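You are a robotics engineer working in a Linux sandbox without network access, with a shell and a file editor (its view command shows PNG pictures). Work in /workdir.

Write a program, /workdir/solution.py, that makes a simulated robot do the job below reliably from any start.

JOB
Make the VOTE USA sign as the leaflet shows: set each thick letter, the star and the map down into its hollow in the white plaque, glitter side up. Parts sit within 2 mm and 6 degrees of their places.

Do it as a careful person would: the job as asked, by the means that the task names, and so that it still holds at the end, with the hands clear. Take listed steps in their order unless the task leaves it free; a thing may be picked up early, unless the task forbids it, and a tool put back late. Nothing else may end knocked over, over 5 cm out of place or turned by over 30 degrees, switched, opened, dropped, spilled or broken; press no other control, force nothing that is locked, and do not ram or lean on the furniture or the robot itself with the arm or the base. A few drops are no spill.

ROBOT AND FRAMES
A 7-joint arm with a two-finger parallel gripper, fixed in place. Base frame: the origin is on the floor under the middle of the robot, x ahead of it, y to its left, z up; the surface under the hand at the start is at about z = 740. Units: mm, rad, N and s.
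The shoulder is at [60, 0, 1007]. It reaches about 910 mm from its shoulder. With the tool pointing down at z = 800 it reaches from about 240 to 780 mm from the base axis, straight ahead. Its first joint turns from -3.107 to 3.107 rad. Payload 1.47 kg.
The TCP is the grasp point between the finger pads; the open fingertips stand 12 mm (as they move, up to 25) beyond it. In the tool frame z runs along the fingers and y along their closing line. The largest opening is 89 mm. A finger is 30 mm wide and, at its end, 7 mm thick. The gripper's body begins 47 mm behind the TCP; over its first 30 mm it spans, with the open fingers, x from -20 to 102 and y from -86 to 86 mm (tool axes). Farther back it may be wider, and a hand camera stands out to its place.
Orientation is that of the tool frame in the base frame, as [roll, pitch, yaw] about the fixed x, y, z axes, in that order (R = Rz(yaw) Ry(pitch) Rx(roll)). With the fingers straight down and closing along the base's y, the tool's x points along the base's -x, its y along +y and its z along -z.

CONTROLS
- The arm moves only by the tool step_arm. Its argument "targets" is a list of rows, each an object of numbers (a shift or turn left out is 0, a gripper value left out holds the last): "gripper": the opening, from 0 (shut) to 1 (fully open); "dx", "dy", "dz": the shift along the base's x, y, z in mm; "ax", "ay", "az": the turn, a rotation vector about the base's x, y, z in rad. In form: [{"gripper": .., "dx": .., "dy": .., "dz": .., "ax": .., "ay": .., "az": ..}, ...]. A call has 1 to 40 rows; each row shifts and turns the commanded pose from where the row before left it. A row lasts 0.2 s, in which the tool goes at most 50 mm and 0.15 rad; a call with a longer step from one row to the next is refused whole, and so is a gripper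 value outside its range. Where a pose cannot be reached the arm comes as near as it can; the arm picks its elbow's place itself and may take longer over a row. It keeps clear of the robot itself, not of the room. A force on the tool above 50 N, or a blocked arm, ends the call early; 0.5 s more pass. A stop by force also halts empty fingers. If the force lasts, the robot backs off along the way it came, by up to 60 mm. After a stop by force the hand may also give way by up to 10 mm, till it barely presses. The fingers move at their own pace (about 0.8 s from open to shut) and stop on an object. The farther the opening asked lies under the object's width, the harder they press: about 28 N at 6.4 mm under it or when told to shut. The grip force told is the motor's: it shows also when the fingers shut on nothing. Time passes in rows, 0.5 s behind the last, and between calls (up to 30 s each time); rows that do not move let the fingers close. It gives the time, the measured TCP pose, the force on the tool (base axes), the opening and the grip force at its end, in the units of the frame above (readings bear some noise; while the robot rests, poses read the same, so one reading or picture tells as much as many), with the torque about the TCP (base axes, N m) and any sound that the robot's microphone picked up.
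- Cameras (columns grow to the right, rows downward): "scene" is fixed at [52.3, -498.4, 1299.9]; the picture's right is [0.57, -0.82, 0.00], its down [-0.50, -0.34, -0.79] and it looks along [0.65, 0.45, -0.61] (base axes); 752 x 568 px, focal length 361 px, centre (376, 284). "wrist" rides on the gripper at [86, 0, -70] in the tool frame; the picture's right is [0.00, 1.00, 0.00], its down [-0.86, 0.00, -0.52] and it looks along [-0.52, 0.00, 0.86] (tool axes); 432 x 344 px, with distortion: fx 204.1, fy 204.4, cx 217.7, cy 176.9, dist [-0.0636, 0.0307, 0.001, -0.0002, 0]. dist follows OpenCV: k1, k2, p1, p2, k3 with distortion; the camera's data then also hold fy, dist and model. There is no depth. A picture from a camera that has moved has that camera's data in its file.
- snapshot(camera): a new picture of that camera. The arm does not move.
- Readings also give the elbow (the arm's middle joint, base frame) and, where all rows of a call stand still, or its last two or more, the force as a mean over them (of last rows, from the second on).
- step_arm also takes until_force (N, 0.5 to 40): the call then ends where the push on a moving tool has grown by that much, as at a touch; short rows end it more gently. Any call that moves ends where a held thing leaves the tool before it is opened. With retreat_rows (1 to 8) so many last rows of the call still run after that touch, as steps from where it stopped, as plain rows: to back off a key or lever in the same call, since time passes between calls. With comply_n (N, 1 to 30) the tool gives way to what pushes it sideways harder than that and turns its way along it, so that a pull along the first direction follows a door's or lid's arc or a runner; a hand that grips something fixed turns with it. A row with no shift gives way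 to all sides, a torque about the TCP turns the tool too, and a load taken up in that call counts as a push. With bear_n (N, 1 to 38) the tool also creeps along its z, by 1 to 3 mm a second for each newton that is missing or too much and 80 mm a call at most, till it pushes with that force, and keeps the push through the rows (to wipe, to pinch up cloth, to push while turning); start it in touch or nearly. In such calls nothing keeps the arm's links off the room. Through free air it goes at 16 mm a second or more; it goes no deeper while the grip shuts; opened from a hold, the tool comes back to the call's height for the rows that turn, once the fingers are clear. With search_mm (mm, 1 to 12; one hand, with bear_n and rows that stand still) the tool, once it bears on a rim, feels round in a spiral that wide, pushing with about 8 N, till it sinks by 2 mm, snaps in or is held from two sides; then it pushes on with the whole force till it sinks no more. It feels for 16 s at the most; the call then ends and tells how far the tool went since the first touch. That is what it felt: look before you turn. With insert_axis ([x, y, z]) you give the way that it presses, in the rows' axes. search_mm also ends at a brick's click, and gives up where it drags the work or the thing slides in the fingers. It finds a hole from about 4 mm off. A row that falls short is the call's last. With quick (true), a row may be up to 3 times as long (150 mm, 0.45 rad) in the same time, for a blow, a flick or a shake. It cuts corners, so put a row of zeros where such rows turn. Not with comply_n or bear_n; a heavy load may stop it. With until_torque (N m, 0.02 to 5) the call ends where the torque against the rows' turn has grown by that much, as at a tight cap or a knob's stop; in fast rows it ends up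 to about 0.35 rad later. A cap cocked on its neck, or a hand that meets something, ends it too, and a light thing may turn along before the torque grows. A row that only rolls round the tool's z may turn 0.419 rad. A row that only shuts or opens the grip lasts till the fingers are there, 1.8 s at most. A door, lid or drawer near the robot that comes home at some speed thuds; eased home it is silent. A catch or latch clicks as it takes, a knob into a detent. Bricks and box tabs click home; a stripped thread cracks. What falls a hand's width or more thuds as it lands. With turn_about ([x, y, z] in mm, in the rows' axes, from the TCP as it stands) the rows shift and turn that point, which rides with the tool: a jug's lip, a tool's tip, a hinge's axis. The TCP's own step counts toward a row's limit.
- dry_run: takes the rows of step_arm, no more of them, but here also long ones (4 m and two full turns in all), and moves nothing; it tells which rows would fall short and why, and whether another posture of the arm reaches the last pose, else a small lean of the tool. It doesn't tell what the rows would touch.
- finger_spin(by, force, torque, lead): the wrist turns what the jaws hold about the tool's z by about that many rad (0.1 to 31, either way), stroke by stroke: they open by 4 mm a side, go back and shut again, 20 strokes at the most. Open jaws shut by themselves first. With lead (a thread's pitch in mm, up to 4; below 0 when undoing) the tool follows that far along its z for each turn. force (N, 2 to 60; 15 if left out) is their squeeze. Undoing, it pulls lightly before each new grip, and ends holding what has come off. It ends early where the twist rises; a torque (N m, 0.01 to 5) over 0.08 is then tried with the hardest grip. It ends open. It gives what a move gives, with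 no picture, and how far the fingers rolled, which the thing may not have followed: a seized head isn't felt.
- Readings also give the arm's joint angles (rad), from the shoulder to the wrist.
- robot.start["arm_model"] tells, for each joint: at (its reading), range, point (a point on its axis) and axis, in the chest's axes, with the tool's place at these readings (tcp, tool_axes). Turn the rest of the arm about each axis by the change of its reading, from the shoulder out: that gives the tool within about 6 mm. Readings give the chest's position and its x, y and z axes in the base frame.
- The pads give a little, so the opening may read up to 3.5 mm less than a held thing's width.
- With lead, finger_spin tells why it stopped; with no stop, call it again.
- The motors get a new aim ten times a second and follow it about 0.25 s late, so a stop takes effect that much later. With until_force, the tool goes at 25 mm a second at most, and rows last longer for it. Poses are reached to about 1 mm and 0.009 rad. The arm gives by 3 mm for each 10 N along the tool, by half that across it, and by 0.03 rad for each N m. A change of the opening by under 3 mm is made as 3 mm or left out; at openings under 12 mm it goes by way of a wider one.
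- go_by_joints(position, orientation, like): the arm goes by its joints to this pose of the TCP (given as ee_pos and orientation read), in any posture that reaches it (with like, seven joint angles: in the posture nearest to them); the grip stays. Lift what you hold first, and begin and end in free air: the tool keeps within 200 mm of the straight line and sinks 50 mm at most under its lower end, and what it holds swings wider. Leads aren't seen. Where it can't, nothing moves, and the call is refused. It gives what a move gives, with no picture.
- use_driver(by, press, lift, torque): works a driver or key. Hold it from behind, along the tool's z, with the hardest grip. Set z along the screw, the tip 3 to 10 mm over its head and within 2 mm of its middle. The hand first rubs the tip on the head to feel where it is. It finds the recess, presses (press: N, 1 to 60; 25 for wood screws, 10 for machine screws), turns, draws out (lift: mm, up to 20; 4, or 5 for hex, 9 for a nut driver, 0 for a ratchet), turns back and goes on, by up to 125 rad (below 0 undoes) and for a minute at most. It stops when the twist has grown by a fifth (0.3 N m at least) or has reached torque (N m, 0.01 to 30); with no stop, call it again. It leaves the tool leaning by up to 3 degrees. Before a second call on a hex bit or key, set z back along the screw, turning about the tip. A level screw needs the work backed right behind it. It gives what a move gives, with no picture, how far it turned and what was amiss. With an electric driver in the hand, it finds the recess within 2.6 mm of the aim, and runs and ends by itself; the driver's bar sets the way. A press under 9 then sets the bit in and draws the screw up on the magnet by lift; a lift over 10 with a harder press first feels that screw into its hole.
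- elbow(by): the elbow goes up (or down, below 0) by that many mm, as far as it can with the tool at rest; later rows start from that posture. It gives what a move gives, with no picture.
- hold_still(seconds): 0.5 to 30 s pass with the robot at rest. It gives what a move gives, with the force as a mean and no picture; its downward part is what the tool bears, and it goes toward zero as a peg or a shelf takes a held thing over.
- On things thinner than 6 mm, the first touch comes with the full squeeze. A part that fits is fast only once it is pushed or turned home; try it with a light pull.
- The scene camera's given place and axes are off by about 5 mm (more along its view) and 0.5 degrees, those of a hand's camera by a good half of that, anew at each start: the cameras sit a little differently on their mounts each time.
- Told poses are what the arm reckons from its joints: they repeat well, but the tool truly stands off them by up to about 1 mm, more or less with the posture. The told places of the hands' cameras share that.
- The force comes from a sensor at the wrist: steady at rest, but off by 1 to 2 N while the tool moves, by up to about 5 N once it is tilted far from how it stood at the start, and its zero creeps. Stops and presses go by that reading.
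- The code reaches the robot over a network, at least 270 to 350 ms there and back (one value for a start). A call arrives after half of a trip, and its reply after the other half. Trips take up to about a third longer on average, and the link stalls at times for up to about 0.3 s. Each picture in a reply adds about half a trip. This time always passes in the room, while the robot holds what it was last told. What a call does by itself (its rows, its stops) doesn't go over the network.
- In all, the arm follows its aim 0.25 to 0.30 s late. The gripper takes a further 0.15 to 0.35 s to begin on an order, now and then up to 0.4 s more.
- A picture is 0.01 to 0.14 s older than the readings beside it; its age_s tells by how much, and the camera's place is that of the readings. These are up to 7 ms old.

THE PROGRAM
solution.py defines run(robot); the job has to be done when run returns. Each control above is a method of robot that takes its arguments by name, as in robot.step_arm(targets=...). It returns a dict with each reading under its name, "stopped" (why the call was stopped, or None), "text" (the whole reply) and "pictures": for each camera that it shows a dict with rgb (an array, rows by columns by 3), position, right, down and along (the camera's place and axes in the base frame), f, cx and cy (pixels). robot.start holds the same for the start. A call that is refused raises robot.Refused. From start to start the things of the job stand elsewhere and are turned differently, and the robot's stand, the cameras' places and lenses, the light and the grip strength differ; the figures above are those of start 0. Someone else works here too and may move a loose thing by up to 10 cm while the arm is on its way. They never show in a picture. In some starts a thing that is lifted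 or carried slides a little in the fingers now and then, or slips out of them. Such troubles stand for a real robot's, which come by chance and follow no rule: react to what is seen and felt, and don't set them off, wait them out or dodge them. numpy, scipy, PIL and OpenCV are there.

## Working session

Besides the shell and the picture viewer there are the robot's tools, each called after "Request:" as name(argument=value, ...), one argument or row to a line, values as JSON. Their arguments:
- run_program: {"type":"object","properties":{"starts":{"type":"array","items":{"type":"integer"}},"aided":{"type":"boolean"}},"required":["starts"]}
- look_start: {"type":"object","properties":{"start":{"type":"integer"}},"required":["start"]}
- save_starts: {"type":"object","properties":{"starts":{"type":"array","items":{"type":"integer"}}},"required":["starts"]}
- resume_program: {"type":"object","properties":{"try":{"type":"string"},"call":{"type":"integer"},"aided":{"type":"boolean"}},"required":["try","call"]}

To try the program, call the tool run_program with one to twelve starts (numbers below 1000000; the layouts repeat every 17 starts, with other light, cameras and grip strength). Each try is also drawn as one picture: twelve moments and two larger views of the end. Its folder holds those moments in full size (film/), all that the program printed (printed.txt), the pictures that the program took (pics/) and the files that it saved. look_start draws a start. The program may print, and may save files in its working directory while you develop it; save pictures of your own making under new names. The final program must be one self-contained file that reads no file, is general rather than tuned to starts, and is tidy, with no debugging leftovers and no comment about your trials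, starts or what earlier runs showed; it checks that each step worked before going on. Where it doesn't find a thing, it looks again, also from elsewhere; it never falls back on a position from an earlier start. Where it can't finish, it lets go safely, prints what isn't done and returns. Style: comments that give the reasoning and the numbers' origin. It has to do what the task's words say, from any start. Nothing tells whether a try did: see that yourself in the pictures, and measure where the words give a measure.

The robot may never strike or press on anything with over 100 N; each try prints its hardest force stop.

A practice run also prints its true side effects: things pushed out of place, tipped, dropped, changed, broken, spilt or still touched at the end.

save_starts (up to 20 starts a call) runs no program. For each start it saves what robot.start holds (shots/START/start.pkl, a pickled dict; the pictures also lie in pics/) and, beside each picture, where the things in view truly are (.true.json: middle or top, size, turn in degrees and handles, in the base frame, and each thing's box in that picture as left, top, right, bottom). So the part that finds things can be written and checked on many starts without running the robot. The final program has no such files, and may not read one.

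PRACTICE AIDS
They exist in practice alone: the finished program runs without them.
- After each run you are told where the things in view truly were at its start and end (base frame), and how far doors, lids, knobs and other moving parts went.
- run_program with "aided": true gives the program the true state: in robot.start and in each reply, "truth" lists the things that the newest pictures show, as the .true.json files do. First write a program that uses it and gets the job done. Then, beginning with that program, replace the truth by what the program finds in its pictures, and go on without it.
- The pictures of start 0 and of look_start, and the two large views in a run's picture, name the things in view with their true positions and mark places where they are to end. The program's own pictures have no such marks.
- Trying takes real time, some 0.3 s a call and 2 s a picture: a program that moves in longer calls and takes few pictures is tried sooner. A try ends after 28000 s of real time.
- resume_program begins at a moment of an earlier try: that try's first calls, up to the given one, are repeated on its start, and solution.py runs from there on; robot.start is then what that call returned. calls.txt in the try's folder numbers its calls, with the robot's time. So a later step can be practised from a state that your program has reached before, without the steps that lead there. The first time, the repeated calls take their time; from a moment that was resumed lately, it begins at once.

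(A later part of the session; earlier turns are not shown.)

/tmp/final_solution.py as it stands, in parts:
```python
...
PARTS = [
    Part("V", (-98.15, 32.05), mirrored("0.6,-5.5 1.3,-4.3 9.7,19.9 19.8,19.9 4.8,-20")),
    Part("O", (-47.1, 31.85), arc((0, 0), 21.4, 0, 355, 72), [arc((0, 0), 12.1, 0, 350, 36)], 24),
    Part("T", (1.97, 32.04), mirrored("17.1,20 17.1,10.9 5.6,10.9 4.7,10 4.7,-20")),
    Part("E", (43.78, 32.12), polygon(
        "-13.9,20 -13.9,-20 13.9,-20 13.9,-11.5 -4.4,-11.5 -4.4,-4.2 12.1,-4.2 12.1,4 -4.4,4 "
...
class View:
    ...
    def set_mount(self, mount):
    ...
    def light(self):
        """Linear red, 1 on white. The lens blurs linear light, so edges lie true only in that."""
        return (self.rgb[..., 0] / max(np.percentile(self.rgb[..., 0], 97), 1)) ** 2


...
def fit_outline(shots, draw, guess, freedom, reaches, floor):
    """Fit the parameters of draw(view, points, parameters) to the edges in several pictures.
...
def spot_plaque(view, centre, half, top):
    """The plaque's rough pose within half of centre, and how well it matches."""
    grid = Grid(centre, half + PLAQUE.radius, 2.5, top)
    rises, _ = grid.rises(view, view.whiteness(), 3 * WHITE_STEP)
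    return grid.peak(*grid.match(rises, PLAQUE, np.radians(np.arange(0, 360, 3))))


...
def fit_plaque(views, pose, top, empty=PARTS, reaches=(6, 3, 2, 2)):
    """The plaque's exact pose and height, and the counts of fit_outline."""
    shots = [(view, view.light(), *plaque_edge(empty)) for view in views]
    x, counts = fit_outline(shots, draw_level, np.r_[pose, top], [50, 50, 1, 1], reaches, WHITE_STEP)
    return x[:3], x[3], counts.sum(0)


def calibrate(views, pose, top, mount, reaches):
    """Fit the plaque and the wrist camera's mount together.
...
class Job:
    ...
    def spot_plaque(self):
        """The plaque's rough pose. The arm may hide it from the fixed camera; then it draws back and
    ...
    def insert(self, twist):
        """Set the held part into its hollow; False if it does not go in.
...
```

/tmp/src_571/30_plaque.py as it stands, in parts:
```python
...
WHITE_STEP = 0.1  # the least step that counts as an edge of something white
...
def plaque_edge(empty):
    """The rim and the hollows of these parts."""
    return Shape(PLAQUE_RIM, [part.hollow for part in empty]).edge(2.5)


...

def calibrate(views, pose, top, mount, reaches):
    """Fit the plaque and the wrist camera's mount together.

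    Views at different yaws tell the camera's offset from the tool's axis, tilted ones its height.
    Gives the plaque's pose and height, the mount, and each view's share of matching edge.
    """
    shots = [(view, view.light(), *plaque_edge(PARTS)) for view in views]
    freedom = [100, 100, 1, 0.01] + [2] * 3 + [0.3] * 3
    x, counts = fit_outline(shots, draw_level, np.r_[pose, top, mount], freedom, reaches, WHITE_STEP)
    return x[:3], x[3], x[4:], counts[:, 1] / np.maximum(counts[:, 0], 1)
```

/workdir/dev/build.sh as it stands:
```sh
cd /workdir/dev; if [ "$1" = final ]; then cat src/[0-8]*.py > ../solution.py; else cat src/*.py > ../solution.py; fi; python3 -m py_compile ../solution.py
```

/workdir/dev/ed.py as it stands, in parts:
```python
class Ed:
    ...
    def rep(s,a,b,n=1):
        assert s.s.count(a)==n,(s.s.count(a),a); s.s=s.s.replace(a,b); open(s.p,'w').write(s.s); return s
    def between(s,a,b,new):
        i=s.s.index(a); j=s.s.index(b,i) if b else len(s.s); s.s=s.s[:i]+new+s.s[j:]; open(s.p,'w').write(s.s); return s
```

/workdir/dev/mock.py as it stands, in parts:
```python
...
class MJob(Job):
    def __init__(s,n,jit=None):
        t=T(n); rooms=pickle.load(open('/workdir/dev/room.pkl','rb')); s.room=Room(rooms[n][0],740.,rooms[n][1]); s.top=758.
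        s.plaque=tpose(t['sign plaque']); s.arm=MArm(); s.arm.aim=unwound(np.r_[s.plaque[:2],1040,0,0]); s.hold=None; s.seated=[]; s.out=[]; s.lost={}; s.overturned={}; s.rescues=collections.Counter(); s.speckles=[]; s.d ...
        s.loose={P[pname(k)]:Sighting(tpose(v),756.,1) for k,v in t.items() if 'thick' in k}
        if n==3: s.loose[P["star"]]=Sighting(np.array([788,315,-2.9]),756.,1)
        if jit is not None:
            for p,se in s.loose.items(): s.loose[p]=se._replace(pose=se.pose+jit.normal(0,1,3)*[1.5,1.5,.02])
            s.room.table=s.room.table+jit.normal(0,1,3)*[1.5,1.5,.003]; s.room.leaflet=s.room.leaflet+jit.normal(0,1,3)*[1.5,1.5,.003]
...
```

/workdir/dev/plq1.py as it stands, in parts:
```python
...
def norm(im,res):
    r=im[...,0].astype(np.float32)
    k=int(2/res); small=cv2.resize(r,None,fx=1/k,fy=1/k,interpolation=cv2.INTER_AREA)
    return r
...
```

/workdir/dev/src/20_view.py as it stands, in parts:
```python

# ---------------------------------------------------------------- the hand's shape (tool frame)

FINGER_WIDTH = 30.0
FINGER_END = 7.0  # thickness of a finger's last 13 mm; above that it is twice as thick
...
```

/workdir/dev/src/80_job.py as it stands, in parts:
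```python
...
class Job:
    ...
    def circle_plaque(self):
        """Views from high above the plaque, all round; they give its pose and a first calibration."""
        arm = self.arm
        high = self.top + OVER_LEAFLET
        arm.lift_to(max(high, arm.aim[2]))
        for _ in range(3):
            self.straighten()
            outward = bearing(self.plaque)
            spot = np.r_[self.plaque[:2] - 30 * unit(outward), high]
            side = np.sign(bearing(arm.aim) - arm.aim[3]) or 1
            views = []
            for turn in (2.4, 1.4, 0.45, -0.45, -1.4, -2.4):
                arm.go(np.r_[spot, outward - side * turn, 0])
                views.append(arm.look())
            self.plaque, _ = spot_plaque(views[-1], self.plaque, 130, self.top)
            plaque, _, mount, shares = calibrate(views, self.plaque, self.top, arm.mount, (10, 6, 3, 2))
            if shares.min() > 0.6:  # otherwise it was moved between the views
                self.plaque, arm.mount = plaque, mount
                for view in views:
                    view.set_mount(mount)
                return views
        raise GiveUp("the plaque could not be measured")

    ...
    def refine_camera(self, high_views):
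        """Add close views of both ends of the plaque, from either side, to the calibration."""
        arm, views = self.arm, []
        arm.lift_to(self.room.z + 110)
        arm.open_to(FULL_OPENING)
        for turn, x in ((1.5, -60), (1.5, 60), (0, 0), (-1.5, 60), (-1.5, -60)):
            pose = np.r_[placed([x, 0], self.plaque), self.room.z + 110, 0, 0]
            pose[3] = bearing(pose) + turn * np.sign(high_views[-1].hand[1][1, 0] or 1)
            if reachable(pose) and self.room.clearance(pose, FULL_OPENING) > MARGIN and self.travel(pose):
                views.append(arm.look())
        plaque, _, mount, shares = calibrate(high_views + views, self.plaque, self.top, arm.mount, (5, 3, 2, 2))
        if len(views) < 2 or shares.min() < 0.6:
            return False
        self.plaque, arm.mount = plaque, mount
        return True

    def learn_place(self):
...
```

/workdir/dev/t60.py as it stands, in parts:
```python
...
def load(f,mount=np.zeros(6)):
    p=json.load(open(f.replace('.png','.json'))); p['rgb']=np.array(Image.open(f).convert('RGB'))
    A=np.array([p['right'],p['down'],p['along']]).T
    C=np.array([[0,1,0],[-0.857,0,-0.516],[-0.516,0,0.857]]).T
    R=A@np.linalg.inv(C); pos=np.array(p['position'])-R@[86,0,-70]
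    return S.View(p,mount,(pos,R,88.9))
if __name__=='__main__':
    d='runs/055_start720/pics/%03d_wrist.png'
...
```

```bash
cd /workdir && nproc && cat > dev/t61.py <<'E'
import sys, json, glob, numpy as np
sys.path.insert(0,'/workdir/dev')
from t60 import *
from multiprocessing import Pool
def one(run):
    fs=sorted(glob.glob(run+'/pics/*_wrist.png'),key=lambda f:int(f.split('/')[-1].split('_')[0]))[:40]
    js=[json.load(open(f.replace('.png','.json'))) for f in fs]
    vs=[load(f) for f in fs]; P=np.array([v.hand[0] for v in vs])
    k=[i for i in range(len(P)-5) if np.ptp(P[i:i+6],axis=0).max()<4 and P[i,2]>1000]
    if not k: return run+' none'
    k=k[-1] if len(k)>1 and k[-1]-k[0]<3 else k[0]
    high=list(range(k,k+6)); close=[]
    for i in range(k+6,len(P)):
        if abs(P[i,2]-850)<4: close.append(i)
        elif close: break
    close=close[:5]
    hv=[vs[i] for i in high]
    pose,_=S.spot_plaque(hv[-1],np.r_[P[k,:2],0],130,758)
    pl,top,m,sh0=S.calibrate(hv,pose,758,np.zeros(6),(10,6,3,2))
    vv=[vs[i] for i in high+close]
    for v in vv: v.set_mount(m)
    pl,top,m2,sh=S.calibrate(vv,pl,758,m,(5,3,2,2))
    d=[];s=[]
    for v in vv:
        v.set_mount(m2); p,t,(seen,ma)=S.fit_plaque([v],pl,758); d.append(np.linalg.norm(p[:2]-pl[:2])); s.append(ma/seen)
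    return '%s n%d high %.2f joint %.2f  own %.2f dist %.2f  dm %s'%(run,len(close),sh0.min(),sh.min(),min(s),max(d),m2-m)
if __name__=='__main__':
    with Pool(4) as p:
        for r in p.imap(one,sorted(glob.glob('runs/05[2-5]_*'))): print(r,flush=True)
E
OMP_NUM_THREADS=1 python3 dev/t61.py
```

```text
2
runs/052_start560 n5 high 1.00 joint 0.96  own 0.98 dist 0.27  dm [-0.65  0.26  0.33  0.19  0.53 -0.53]
runs/052_start561 n5 high 1.00 joint 0.93  own 0.97 dist 0.47  dm [ 0.55  0.47  0.12  0.3  -0.64  1.07]
runs/052_start562 n5 high 1.00 joint 0.82  own 0.96 dist 0.61  dm [ 0.84  0.28  0.29  0.21 -0.47  0.1 ]
runs/052_start563 n5 high 1.00 joint 0.93  own 0.96 dist 0.48  dm [-1.2  -0.31  0.05 -0.13  0.99 -1.06]
runs/052_start564 n5 high 1.00 joint 0.95  own 0.98 dist 0.26  dm [ 0.33  0.48  0.16  0.28  0.06 -0.78]
runs/052_start565 n5 high 1.00 joint 0.93  own 0.98 dist 0.23  dm [-0.23  0.11  0.17  0.1   0.39 -0.82]
runs/052_start566 n5 high 1.00 joint 0.93  own 0.97 dist 0.45  dm [-0.84  0.09  0.13  0.07  0.48 -0.1 ]
runs/052_start567 n5 high 1.00 joint 0.96  own 0.97 dist 0.28  dm [ 0.3   0.41  0.29  0.28 -0.08 -0.31]
runs/052_start568 n5 high 1.00 joint 0.86  own 0.97 dist 0.65  dm [ 0.83 -0.87 -0.05 -0.4  -0.34 -0.24]
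runs/052_start569 n5 high 1.00 joint 0.89  own 0.97 dist 0.45  dm [-0.16  0.06  0.04  0.03  0.15 -0.26]
runs/052_start570 n5 high 1.00 joint 0.94  own 0.97 dist 0.26  dm [-0.58 -0.1  -0.01 -0.03  0.13  0.53]
runs/052_start571 n5 high 1.00 joint 0.89  own 0.98 dist 0.60  dm [ 0.71  0.65  0.2   0.38 -0.08 -1.02]
runs/053_start579 n5 high 1.00 joint 0.95  own 0.97 dist 0.24  dm [-0.33 -0.05  0.08  0.    0.53 -1.1 ]
runs/053_start580 n5 high 1.00 joint 0.91  own 0.97 dist 0.37  dm [ 1.2   0.11 -0.05  0.05 -0.73  0.21]
runs/053_start581 n5 high 1.00 joint 0.01  own 0.02 dist 4.12  dm [-0.21  0.44  0.13  0.24  0.08  0.1 ]
runs/053_start583 n5 high 1.00 joint 0.97  own 0.98 dist 0.31  dm [-0.25 -0.06  0.03 -0.01 -0.12  0.85]
runs/053_start584 n5 high 1.00 joint 0.77  own 0.98 dist 0.67  dm [-0.07  0.89  0.27  0.49  0.28 -0.89]
runs/053_start587 n5 high 1.00 joint 0.95  own 0.97 dist 0.37  dm [ 0.4   0.75  0.32  0.46 -0.21 -0.06]
runs/053_start588 n5 high 1.00 joint 0.96  own 0.97 dist 0.32  dm [-1.11  0.62  0.29  0.39  0.66 -0.14]
runs/053_start591 n5 high 1.00 joint 0.91  own 0.97 dist 0.40  dm [ 0.35 -0.27 -0.16 -0.19 -0.28  0.24]
runs/053_start593 n5 high 1.00 joint 0.90  own 0.96 dist 0.41  dm [ 1.19 -0.55 -0.29 -0.32 -0.81  0.48]
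runs/053_start594 n5 high 1.00 joint 0.91  own 0.97 dist 0.56  dm [-0.48 -0.76 -0.04 -0.37  0.21  0.26]
runs/053_start596 n5 high 1.00 joint 0.92  own 0.97 dist 0.31  dm [-1.33  0.5   0.17  0.29  0.99 -0.81]
runs/053_start611 n5 high 1.00 joint 0.86  own 0.97 dist 0.62  dm [-0.28  0.15  0.11  0.12  0.1   0.19]
runs/054_start700 n5 high 1.00 joint 0.96  own 0.97 dist 0.25  dm [-0.43 -0.4   0.05 -0.16  0.38 -0.48]
runs/054_start701 n5 high 0.99 joint 0.92  own 0.98 dist 0.63  dm [ 0.89  0.22  0.15  0.19 -1.07  1.83]
runs/054_start702 n5 high 1.00 joint 0.95  own 0.97 dist 0.32  dm [ 1.16  0.43  0.21  0.26 -0.75  0.36]
runs/054_start703 n5 high 1.00 joint 0.97  own 0.98 dist 0.35  dm [-0.27 -0.56  0.01 -0.28  0.17 -0.03]
runs/054_start704 n5 high 1.00 joint 0.92  own 0.98 dist 0.40  dm [ 0.18  0.4   0.14  0.22 -0.15  0.14]
runs/054_start705 n5 high 1.00 joint 0.92  own 0.97 dist 0.44  dm [-0.05  0.57  0.24  0.34 -0.05  0.27]
runs/054_start706 n5 high 1.00 joint 0.94  own 0.96 dist 0.32  dm [ 0.16  0.5   0.07  0.27  0.05 -0.45]
runs/054_start707 n5 high 1.00 joint 0.92  own 0.97 dist 0.55  dm [ 0.17  0.79  0.26  0.47 -0.06 -0.16]
runs/054_start708 n5 high 1.00 joint 0.92  own 0.96 dist 0.44  dm [ 0.35 -0.29 -0.03 -0.14 -0.28  0.31]
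runs/054_start709 n5 high 1.00 joint 0.92  own 0.95 dist 0.32  dm [-0.48  0.81  0.14  0.43  0.3  -0.12]
runs/054_start710 n5 high 1.00 joint 0.95  own 0.96 dist 0.42  dm [ 0.35  0.25  0.17  0.18 -0.19  0.01]
runs/054_start711 n5 high 1.00 joint 0.95  own 0.95 dist 0.19  dm [ 0.52  0.54  0.11  0.29 -0.15 -0.4 ]
runs/055_start712 n5 high 1.00 joint 0.95  own 0.97 dist 0.31  dm [-0.65 -0.57 -0.19 -0.31  0.42 -0.18]
runs/055_start713 n5 high 1.00 joint 0.94  own 0.97 dist 0.48  dm [-0.79  0.26 -0.08  0.07  0.69 -0.75]
runs/055_start714 n5 high 1.00 joint 0.89  own 0.96 dist 0.52  dm [ 0.15 -0.99 -0.14 -0.49  0.01 -0.35]
runs/055_start715 n5 high 1.00 joint 0.93  own 0.96 dist 0.40  dm [-0.36  0.42  0.26  0.29  0.07  0.43]
runs/055_start716 n5 high 0.99 joint 0.97  own 0.97 dist 0.24  dm [-0.14 -0.08  0.02 -0.02 -0.06  0.4 ]
runs/055_start717 n5 high 1.00 joint 0.78  own 0.97 dist 0.83  dm [-0.98  0.01 -0.02 -0.    0.65 -0.37]
runs/055_start718 n5 high 1.00 joint 0.96  own 0.98 dist 0.18  dm [-0.82  0.41 -0.05  0.2   0.6  -0.47]
runs/055_start719 n5 high 1.00 joint 0.98  own 0.98 dist 0.30  dm [-0.37  0.4   0.25  0.26  0.24 -0.07]
runs/055_start720 n5 high 1.00 joint 0.53  own 0.98 dist 1.48  dm [-0.52 -0.11 -0.05 -0.06  0.6  -0.97]
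runs/055_start721 n5 high 1.00 joint 0.96  own 0.97 dist 0.27  dm [ 0.32 -0.05 -0.   -0.01 -0.3   0.35]
runs/055_start722 n5 high 1.00 joint 0.95  own 0.96 dist 0.35  dm [-0.11 -1.1  -0.21 -0.56  0.03  0.12]
runs/055_start723 n5 high 1.00 joint 0.95  own 0.97 dist 0.21  dm [ 0.13 -0.09  0.22 -0.   -0.   -0.22]
```

```bash
cd /workdir/dev && grep -n "calibrate(" src/*.py && python3 - <<'E'
from ed import Ed
Ed('30_plaque.py').between('def calibrate(', '\n\n# ---------------------------------------------------------------- the hand', '''def calibrate(views, pose, top, mount, reaches):
    """Fit the plaque and the wrist camera's mount together, and give the views that mount.

    Views at different yaws tell the camera's offset from the tool's axis, tilted ones its height.
    Gives the plaque's pose and the mount; or None if the plaque was moved between the views.
    """
    shots = [(view, view.light(), *plaque_edge(PARTS)) for view in views]
    freedom = [100, 100, 1, 0.01] + [2] * 3 + [0.3] * 3
    x, _ = fit_outline(shots, draw_level, np.r_[pose, top, mount], freedom, reaches, WHITE_STEP)
    pose, mount = x[:3], x[4:]
    for view in views:
        view.set_mount(mount)
        alone, _, (seen, matched) = fit_plaque([view], pose, top)
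        # The tool stands off its told place by about 1 mm, so two views may differ by twice that.
        if matched <= 0.6 * seen or np.linalg.norm(alone[:2] - pose[:2]) > 2.5:
            return None
    return pose, mount
''')
e=Ed('80_job.py')
e.rep('''            plaque, _, mount, shares = calibrate(views, self.plaque, self.top, arm.mount, (10, 6, 3, 2))
            if shares.min() > 0.6:  # otherwise it was moved between the views
                self.plaque, arm.mount = plaque, mount
                for view in views:
                    view.set_mount(mount)
                return views
''','''            fit = calibrate(views, self.plaque, self.top, arm.mount, (10, 6, 3, 2))
            if fit:
                self.plaque, arm.mount = fit
                return views
''')
e.rep('''        plaque, _, mount, shares = calibrate(high_views + views, self.plaque, self.top, arm.mount, (5, 3, 2, 2))
        if len(views) < 2 or shares.min() < 0.6:
            return False
        self.plaque, arm.mount = plaque, mount
        return True
''','''        fit = len(views) > 1 and calibrate(high_views + views, self.plaque, self.top, arm.mount, (5, 3, 2, 2))
        if fit:
            self.plaque, arm.mount = fit
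        return bool(fit)
''')
E
cat src/30_plaque.py | sed -n 20,60p; ls src/; grep -n "the hand's shape" src/*.py
```

```text
src/30_plaque.py:26:def calibrate(views, pose, top, mount, reaches):
src/80_job.py:135:            plaque, _, mount, shares = calibrate(views, self.plaque, self.top, arm.mount, (10, 6, 3, 2))
src/80_job.py:199:        plaque, _, mount, shares = calibrate(high_views + views, self.plaque, self.top, arm.mount, (5, 3, 2, 2))
    """The plaque's exact pose and height, and the counts of fit_outline."""
    shots = [(view, view.light(), *plaque_edge(empty)) for view in views]
    x, counts = fit_outline(shots, draw_level, np.r_[pose, top], [50, 50, 1, 1], reaches, WHITE_STEP)
    return x[:3], x[3], counts.sum(0)


def calibrate(views, pose, top, mount, reaches):
    """Fit the plaque and the wrist camera's mount together.

    Views at different yaws tell the camera's offset from the tool's axis, tilted ones its height.
    Gives the plaque's pose and height, the mount, and each view's share of matching edge.
    """
    shots = [(view, view.light(), *plaque_edge(PARTS)) for view in views]
    freedom = [100, 100, 1, 0.01] + [2] * 3 + [0.3] * 3
    x, counts = fit_outline(shots, draw_level, np.r_[pose, top, mount], freedom, reaches, WHITE_STEP)
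    return x[:3], x[3], x[4:], counts[:, 1] / np.maximum(counts[:, 0], 1)

00_head.py
10_kit.py
20_view.py
30_plaque.py
40_room.py
50_parts.py
55_fallen.py
60_plan.py
70_arm.py
80_job.py
99_debug.py
src/20_view.py:2:# ---------------------------------------------------------------- the hand's shape (tool frame)Traceback (most recent call last):
  File "<stdin>", line 2, in <module>
  File "/workdir/dev/ed.py", line 6, in between
    i=s.s.index(a); j=s.s.index(b,i) if b else len(s.s); s.s=s.s[:i]+new+s.s[j:]; open(s.p,'w').write(s.s); return s
                      ~~~~~~~~~^^^^^
ValueError: substring not found
```

```bash
cd /workdir/dev && python3 - <<'E'
from ed import Ed
Ed('30_plaque.py').between('def calibrate(', None, '''def calibrate(views, pose, top, mount, reaches):
    """Fit the plaque and the wrist camera's mount together, and give the views that mount.

    Views at different yaws tell the camera's offset from the tool's axis, tilted ones its height.
    Gives the plaque's pose and the mount; or None if the plaque was moved between the views.
    """
    shots = [(view, view.light(), *plaque_edge(PARTS)) for view in views]
    freedom = [100, 100, 1, 0.01] + [2] * 3 + [0.3] * 3
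    x, _ = fit_outline(shots, draw_level, np.r_[pose, top, mount], freedom, reaches, WHITE_STEP)
    pose, mount = x[:3], x[4:]
    for view in views:
        view.set_mount(mount)
        alone, _, (seen, matched) = fit_plaque([view], pose, top)
        # The tool stands off its told place by about 1 mm, so two views may differ by twice that.
        if matched <= 0.6 * seen or np.linalg.norm(alone[:2] - pose[:2]) > 2.5:
            return None
    return pose, mount

''')
e=Ed('80_job.py')
e.rep('''            plaque, _, mount, shares = calibrate(views, self.plaque, self.top, arm.mount, (10, 6, 3, 2))
            if shares.min() > 0.6:  # otherwise it was moved between the views
                self.plaque, arm.mount = plaque, mount
                for view in views:
                    view.set_mount(mount)
                return views
''','''            fit = calibrate(views, self.plaque, self.top, arm.mount, (10, 6, 3, 2))
            if fit:
                self.plaque, arm.mount = fit
                return views
''')
e.rep('''        plaque, _, mount, shares = calibrate(high_views + views, self.plaque, self.top, arm.mount, (5, 3, 2, 2))
        if len(views) < 2 or shares.min() < 0.6:
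            return False
        self.plaque, arm.mount = plaque, mount
        return True
''','''        fit = len(views) > 1 and calibrate(high_views + views, self.plaque, self.top, arm.mount, (5, 3, 2, 2))
        if fit:
            self.plaque, arm.mount = fit
        return bool(fit)
''')
E
sh build.sh final && diff /tmp/final_solution.py ../solution.py; cd /workdir && cat > dev/t62.py <<'E'
import sys, json, glob, numpy as np
sys.path.insert(0,'/workdir/dev')
from t60 import *
from multiprocessing import Pool
def one(run):
    fs=sorted(glob.glob(run+'/pics/*_wrist.png'),key=lambda f:int(f.split('/')[-1].split('_')[0]))[:40]
    vs=[load(f) for f in fs]; P=np.array([v.hand[0] for v in vs])
    k=[i for i in range(len(P)-5) if np.ptp(P[i:i+6],axis=0).max()<4 and P[i,2]>1000]
    if not k: return run+' none'
    k=k[-1] if len(k)>1 and k[-1]-k[0]<3 else k[0]
    high=list(range(k,k+6)); close=[]
    for i in range(k+6,len(P)):
        if abs(P[i,2]-850)<4: close.append(i)
        elif close: break
    close=close[:5]
    hv=[vs[i] for i in high]
    pose,_=S.spot_plaque(hv[-1],np.r_[P[k,:2],0],130,758)
    f=S.calibrate(hv,pose,758,np.zeros(6),(10,6,3,2))
    if not f: return run+' HIGH FAIL'
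    vv=[vs[i] for i in high+close]
    for v in vv: v.set_mount(f[1])
    f=S.calibrate(vv,f[0],758,f[1],(5,3,2,2))
    return run+(' ok' if f else ' CLOSE FAIL')
if __name__=='__main__':
    with Pool(2) as p:
        r=list(p.imap(one,sorted(glob.glob('runs/04[4-9]_*')+glob.glob('runs/05[0-5]_*'))))
    print(len(r),[x for x in r if not x.endswith('ok')])
E
OMP_NUM_THREADS=1 timeout 560 python3 dev/t62.py
```

```text
472c472
<     """Fit the plaque and the wrist camera's mount together.
---
>     """Fit the plaque and the wrist camera's mount together, and give the views that mount.
475c475
<     Gives the plaque's pose and height, the mount, and each view's share of matching edge.
---
>     Gives the plaque's pose and the mount; or None if the plaque was moved between the views.
479,480c479,487
<     x, counts = fit_outline(shots, draw_level, np.r_[pose, top, mount], freedom, reaches, WHITE_STEP)
<     return x[:3], x[3], x[4:], counts[:, 1] / np.maximum(counts[:, 0], 1)
---
>     x, _ = fit_outline(shots, draw_level, np.r_[pose, top, mount], freedom, reaches, WHITE_STEP)
>     pose, mount = x[:3], x[4:]
>     for view in views:
>         view.set_mount(mount)
>         alone, _, (seen, matched) = fit_plaque([view], pose, top)
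>         # The tool stands off its told place by about 1 mm, so two views may differ by twice that.
>         if matched <= 0.6 * seen or np.linalg.norm(alone[:2] - pose[:2]) > 2.5:
>             return None
>     return pose, mount
1436,1440c1443,1445
<             plaque, _, mount, shares = calibrate(views, self.plaque, self.top, arm.mount, (10, 6, 3, 2))
<             if shares.min() > 0.6:  # otherwise it was moved between the views
<                 self.plaque, arm.mount = plaque, mount
<                 for view in views:
<                     view.set_mount(mount)
---
>             fit = calibrate(views, self.plaque, self.top, arm.mount, (10, 6, 3, 2))
>             if fit:
>                 self.plaque, arm.mount = fit
1500,1504c1505,1508
<         plaque, _, mount, shares = calibrate(high_views + views, self.plaque, self.top, arm.mount, (5, 3, 2, 2))
<         if len(views) < 2 or shares.min() < 0.6:
<             return False
<         self.plaque, arm.mount = plaque, mount
<         return True
---
>         fit = len(views) > 1 and calibrate(high_views + views, self.plaque, self.top, arm.mount, (5, 3, 2, 2))
>         if fit:
>             self.plaque, arm.mount = fit
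>         return bool(fit)
108 ['runs/044_start311 CLOSE FAIL', 'runs/046_start411 CLOSE FAIL', 'runs/047_start415 CLOSE FAIL', 'runs/050_start506 CLOSE FAIL', 'runs/053_start581 CLOSE FAIL']
```

```bash
cd /workdir && cat > dev/t63.py <<'E'
import sys, json, glob, numpy as np
sys.path.insert(0,'/workdir/dev')
from t60 import *
for run in ['runs/044_start311','runs/046_start411','runs/047_start415','runs/050_start506','runs/053_start581']:
    fs=sorted(glob.glob(run+'/pics/*_wrist.png'),key=lambda f:int(f.split('/')[-1].split('_')[0]))[:40]
    vs=[load(f) for f in fs]; P=np.array([v.hand[0] for v in vs])
    k=[i for i in range(len(P)-5) if np.ptp(P[i:i+6],axis=0).max()<4 and P[i,2]>1000]
    print(run,k)
    k=k[0]
    for i in range(k,min(k+18,len(P))):
        if i<k+6 or abs(P[i,2]-850)<4:
            p,s=S.spot_plaque(vs[i],np.r_[P[k,:2],0],200,758); print('  ',i,P[i].round(),p,round(s,2))
E
python3 dev/t63.py; sh dev/build.sh
```

```text
runs/044_start311 [2, 17]
   2 [ 167.  351. 1042.] [176.5  378.95   5.34] 0.85
   3 [ 166.  352. 1042.] [176.5  378.95   5.34] 0.84
   4 [ 167.  352. 1042.] [176.5  381.45   5.34] 0.81
   5 [ 167.  353. 1042.] [179.   378.95   5.34] 0.81
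   6 [ 166.  352. 1042.] [179.   378.95   5.34] 0.77
   7 [ 167.  352. 1043.] [179.   376.45   5.34] 0.78
   12 [141. 428. 850.] [171.5  436.45   5.34] 0.69
   13 [213. 332. 850.] [171.5  436.45   5.34] 0.44
   14 [177. 380. 850.] [169.   438.95   5.34] 0.65
   15 [213. 332. 850.] [166.5  436.45   5.34] 0.45
   16 [140. 428. 850.] [169.   436.45   5.34] 0.75
runs/046_start411 [2, 17]
   2 [ 309.  459. 1043.] [326.29 483.79   5.39] 0.84
   3 [ 309.  459. 1043.] [326.29 486.29   5.39] 0.83
   4 [ 309.  459. 1043.] [326.29 486.29   5.39] 0.82
   5 [ 309.  459. 1043.] [328.79 486.29   5.45] 0.82
   6 [ 309.  459. 1043.] [328.79 486.29   5.39] 0.77
   7 [ 309.  459. 1043.] [328.79 483.79   5.39] 0.84
   12 [289. 530. 850.] [328.79 541.29   5.45] 0.61
   13 [366. 438. 850.] [326.29 543.79   5.45] 0.51
   14 [328. 485. 849.] [326.29 541.29   5.45] 0.66
   15 [366. 439. 850.] [326.29 541.29   5.45] 0.44
   16 [288. 531. 849.] [328.79 538.79   5.45] 0.74
runs/047_start415 [2, 17]
   2 [ 371.  317. 1043.] [383.94 342.46   5.5 ] 0.9
   3 [ 372.  318. 1043.] [386.44 344.96   5.5 ] 0.88
   4 [ 372.  318. 1043.] [388.94 344.96   5.5 ] 0.89
   5 [ 372.  317. 1042.] [391.44 342.46   5.5 ] 0.86
   6 [ 372.  317. 1043.] [388.94 339.96   5.5 ] 0.86
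   7 [ 371.  318. 1042.] [386.44 339.96   5.5 ] 0.89
   12 [345. 383. 849.] [338.94 399.96   5.5 ] 0.74
   13 [430. 299. 849.] [338.94 397.46   5.5 ] 0.82
   14 [388. 342. 850.] [338.94 402.46   5.5 ] 0.7
   15 [430. 299. 850.] [336.44 404.96   5.5 ] 0.32
   16 [345. 385. 850.] [333.94 404.96   5.5 ] 0.69
runs/050_start506 [2, 17]
   2 [ 436.  320. 1043.] [453.72 337.84   5.5 ] 0.88
   3 [ 436.  320. 1043.] [453.72 337.84   5.5 ] 0.83
   4 [ 436.  321. 1043.] [456.22 335.34   5.5 ] 0.86
   5 [ 436.  321. 1044.] [458.72 337.84   5.5 ] 0.89
   6 [ 436.  321. 1044.] [458.72 340.34   5.5 ] 0.88
   7 [ 436.  321. 1044.] [456.22 340.34   5.5 ] 0.9
   12 [413. 380. 850.] [388.72 342.84   5.39] 0.68
   13 [499. 296. 850.] [391.22 340.34   5.39] 0.44
   14 [456. 337. 850.] [391.22 340.34   5.39] 0.61
   15 [500. 296. 850.] [391.22 337.84   5.39] 0.56
   16 [413. 379. 850.] [388.72 340.34   5.39] 0.66
runs/053_start581 [2, 17]
   2 [ 320.  459. 1043.] [324.82 484.39   5.45] 0.87
   3 [ 320.  460. 1043.] [322.32 486.89   5.45] 0.85
   4 [ 320.  460. 1043.] [324.82 486.89   5.45] 0.84
   5 [ 320.  460. 1043.] [327.32 489.39   5.45] 0.84
   6 [ 321.  460. 1042.] [327.32 486.89   5.45] 0.8
   7 [ 320.  460. 1043.] [327.32 484.39   5.45] 0.86
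   12 [287. 531. 849.] [314.82 564.39   5.5 ] 0.61
   13 [365. 441. 849.] [312.32 564.39   5.5 ] 0.52
   14 [326. 486. 849.] [309.82 566.89   5.5 ] 0.6
   15 [366. 440. 850.] [307.32 564.39   5.5 ] 0.37
   16 [286. 532. 850.] [307.32 564.39   5.5 ] 0.73
```

Request:
run_program(
  starts=[720],
)

```text
start 720: the program ran to its end; ended at 761 s after 455 calls; force stops 0; side effects: none; picture: runs/056_start720/film.png
truly, at the start (base frame, mm): sign plaque middle [413.0, 354.0, 749.0], turned 37.0 degrees; thick v letter middle [534.0, 233.0, 748.0], turned -107.0 degrees; thick o letter middle [728.0, 18.0, 748.0], turned -73.0 degrees; thick t letter middle [615.0, 166.0, 748.0], turned -148.0 degrees; thick e letter middle [589.0, 87.0, 748.0], turned 10.0 degrees; thick u letter middle [596.0, 272.0, 748.0], turned 161.0 degrees; thick s letter middle [839.0, 165.0, 748.0], turned 125.0 degrees; thick a letter middle [464.0, 153.0, 748.0], turned 164.0 degrees; thick red star middle [769.0, 143.0, 748.0], turned -50.0 degrees; thick glitter map inlay middle [686.0, 127.0, 748.0], turned -56.0 degrees
truly, at the end (base frame, mm): sign plaque middle [413.0, 354.0, 749.0], turned 37.0 degrees; thick v letter middle [316.0, 321.0, 760.0], turned 38.0 degrees; thick o letter middle [356.0, 352.0, 760.0], turned -155.0 degrees; thick t letter middle [396.0, 381.0, 760.0], turned 37.0 degrees; thick e letter middle [429.0, 406.0, 760.0], turned 38.0 degrees; thick u letter middle [356.0, 271.0, 760.0], turned 37.0 degrees; thick s letter middle [391.0, 297.0, 760.0], turned 37.0 degrees; thick a letter middle [430.0, 327.0, 760.0], turned 37.0 degrees; thick red star middle [473.0, 437.0, 760.0], turned -34.0 degrees; thick glitter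 map inlay middle [493.0, 374.0, 760.0], turned 37.0 degrees; thumb nut middle [212.0, 481.0, 746.0], turned -45.0 degrees; thumb nut middle [156.0, 508.0, 746.0], turned -45.0 degrees; clamp frame middle [258.0, 597.0, 757.0], turned -43.0 degrees; frame rest middle [258.0, 597.0, 746.0], turned -45.0 degrees; thumb nut middle [130.0, 564.0, 746.0], turned -45.0 degrees; sign leaflet middle [708.0, 418.0, 873.0], turned -45.0 degrees
All nine parts sit in their hollows.
```

```bash
cd /workdir && grep -E "TOUCH|SLIP|STOP|END" runs/056_start720/notes.txt | cut -c1-170; sh dev/build.sh final && cp solution.py /tmp/final_solution.py && wc -l solution.py && awk 'length>120' solution.py | wc -l; grep -n -E "pickle|open\(|notes|truth|debug" solution.py; python3 -m pyflakes solution.py 2>&1 | head
```

```text
   17 STOP UNTWIST [ 1.41 -0.2  -0.56  2.   -0.11  1.31 -2.31] [ 0.79 -0.17  0.    2.    0.    1.31 -0.01] [ 0.   -0.3   0.8  -2.39  0.  ]
  180 TOUCH V 0.50 0.20 0.10 0.51 4 hold -0.60 0.25 31.57 -0.0046 
  235 TOUCH O -0.14 -0.12 0.04 0.62 3 hold -0.59 0.53 31.57 -2.0937 
  352 TOUCH T 0.14 0.20 -0.14 0.21 7 hold -0.56 0.25 31.96 -0.0024 
  400 TOUCH E 0.08 0.22 0.23 0.20 3 hold 0.08 0.34 31.37 -0.0084 
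  453 TOUCH U 0.61 0.14 -0.06 0.31 1 hold -1.20 0.42 32.07 0.0041 
  545 TOUCH S 0.17 0.23 -0.12 -0.11 7 hold -1.30 0.64 31.56 -3.0306 
  599 TOUCH A 0.02 -0.34 0.29 6.09 5 hold -1.04 0.39 31.66 0.0114 
  611 TOUCH A 0.75 -0.62 0.28 5.80 7 hold -1.04 0.39 31.66 0.0114 
  617 TOUCH A -0.27 0.09 -0.23 6.41 3 hold -1.04 0.39 31.66 0.0114 
  622 TOUCH A 0.26 -0.08 1.26 6.29 2 hold -1.04 0.39 31.66 0.0114 
  630 TOUCH A 0.14 0.14 -1.26 5.69 3 hold -1.04 0.39 31.66 0.0114 
  637 TOUCH A 1.02 0.48 -0.05 0.01 2 hold -1.07 0.57 31.65 0.0056 
  684 TOUCH star 0.95 0.28 0.23 0.17 3 hold -2.87 2.17 34.39 -0.0079 
  742 TOUCH map 0.92 0.36 -0.06 0.59 3 hold -0.15 -0.86 31.37 0.3914 
  760 END VOTEUSAstarmap 757.73 cpu 28.03
2163 solution.py
0
python3.13: No module named pyflakes
```

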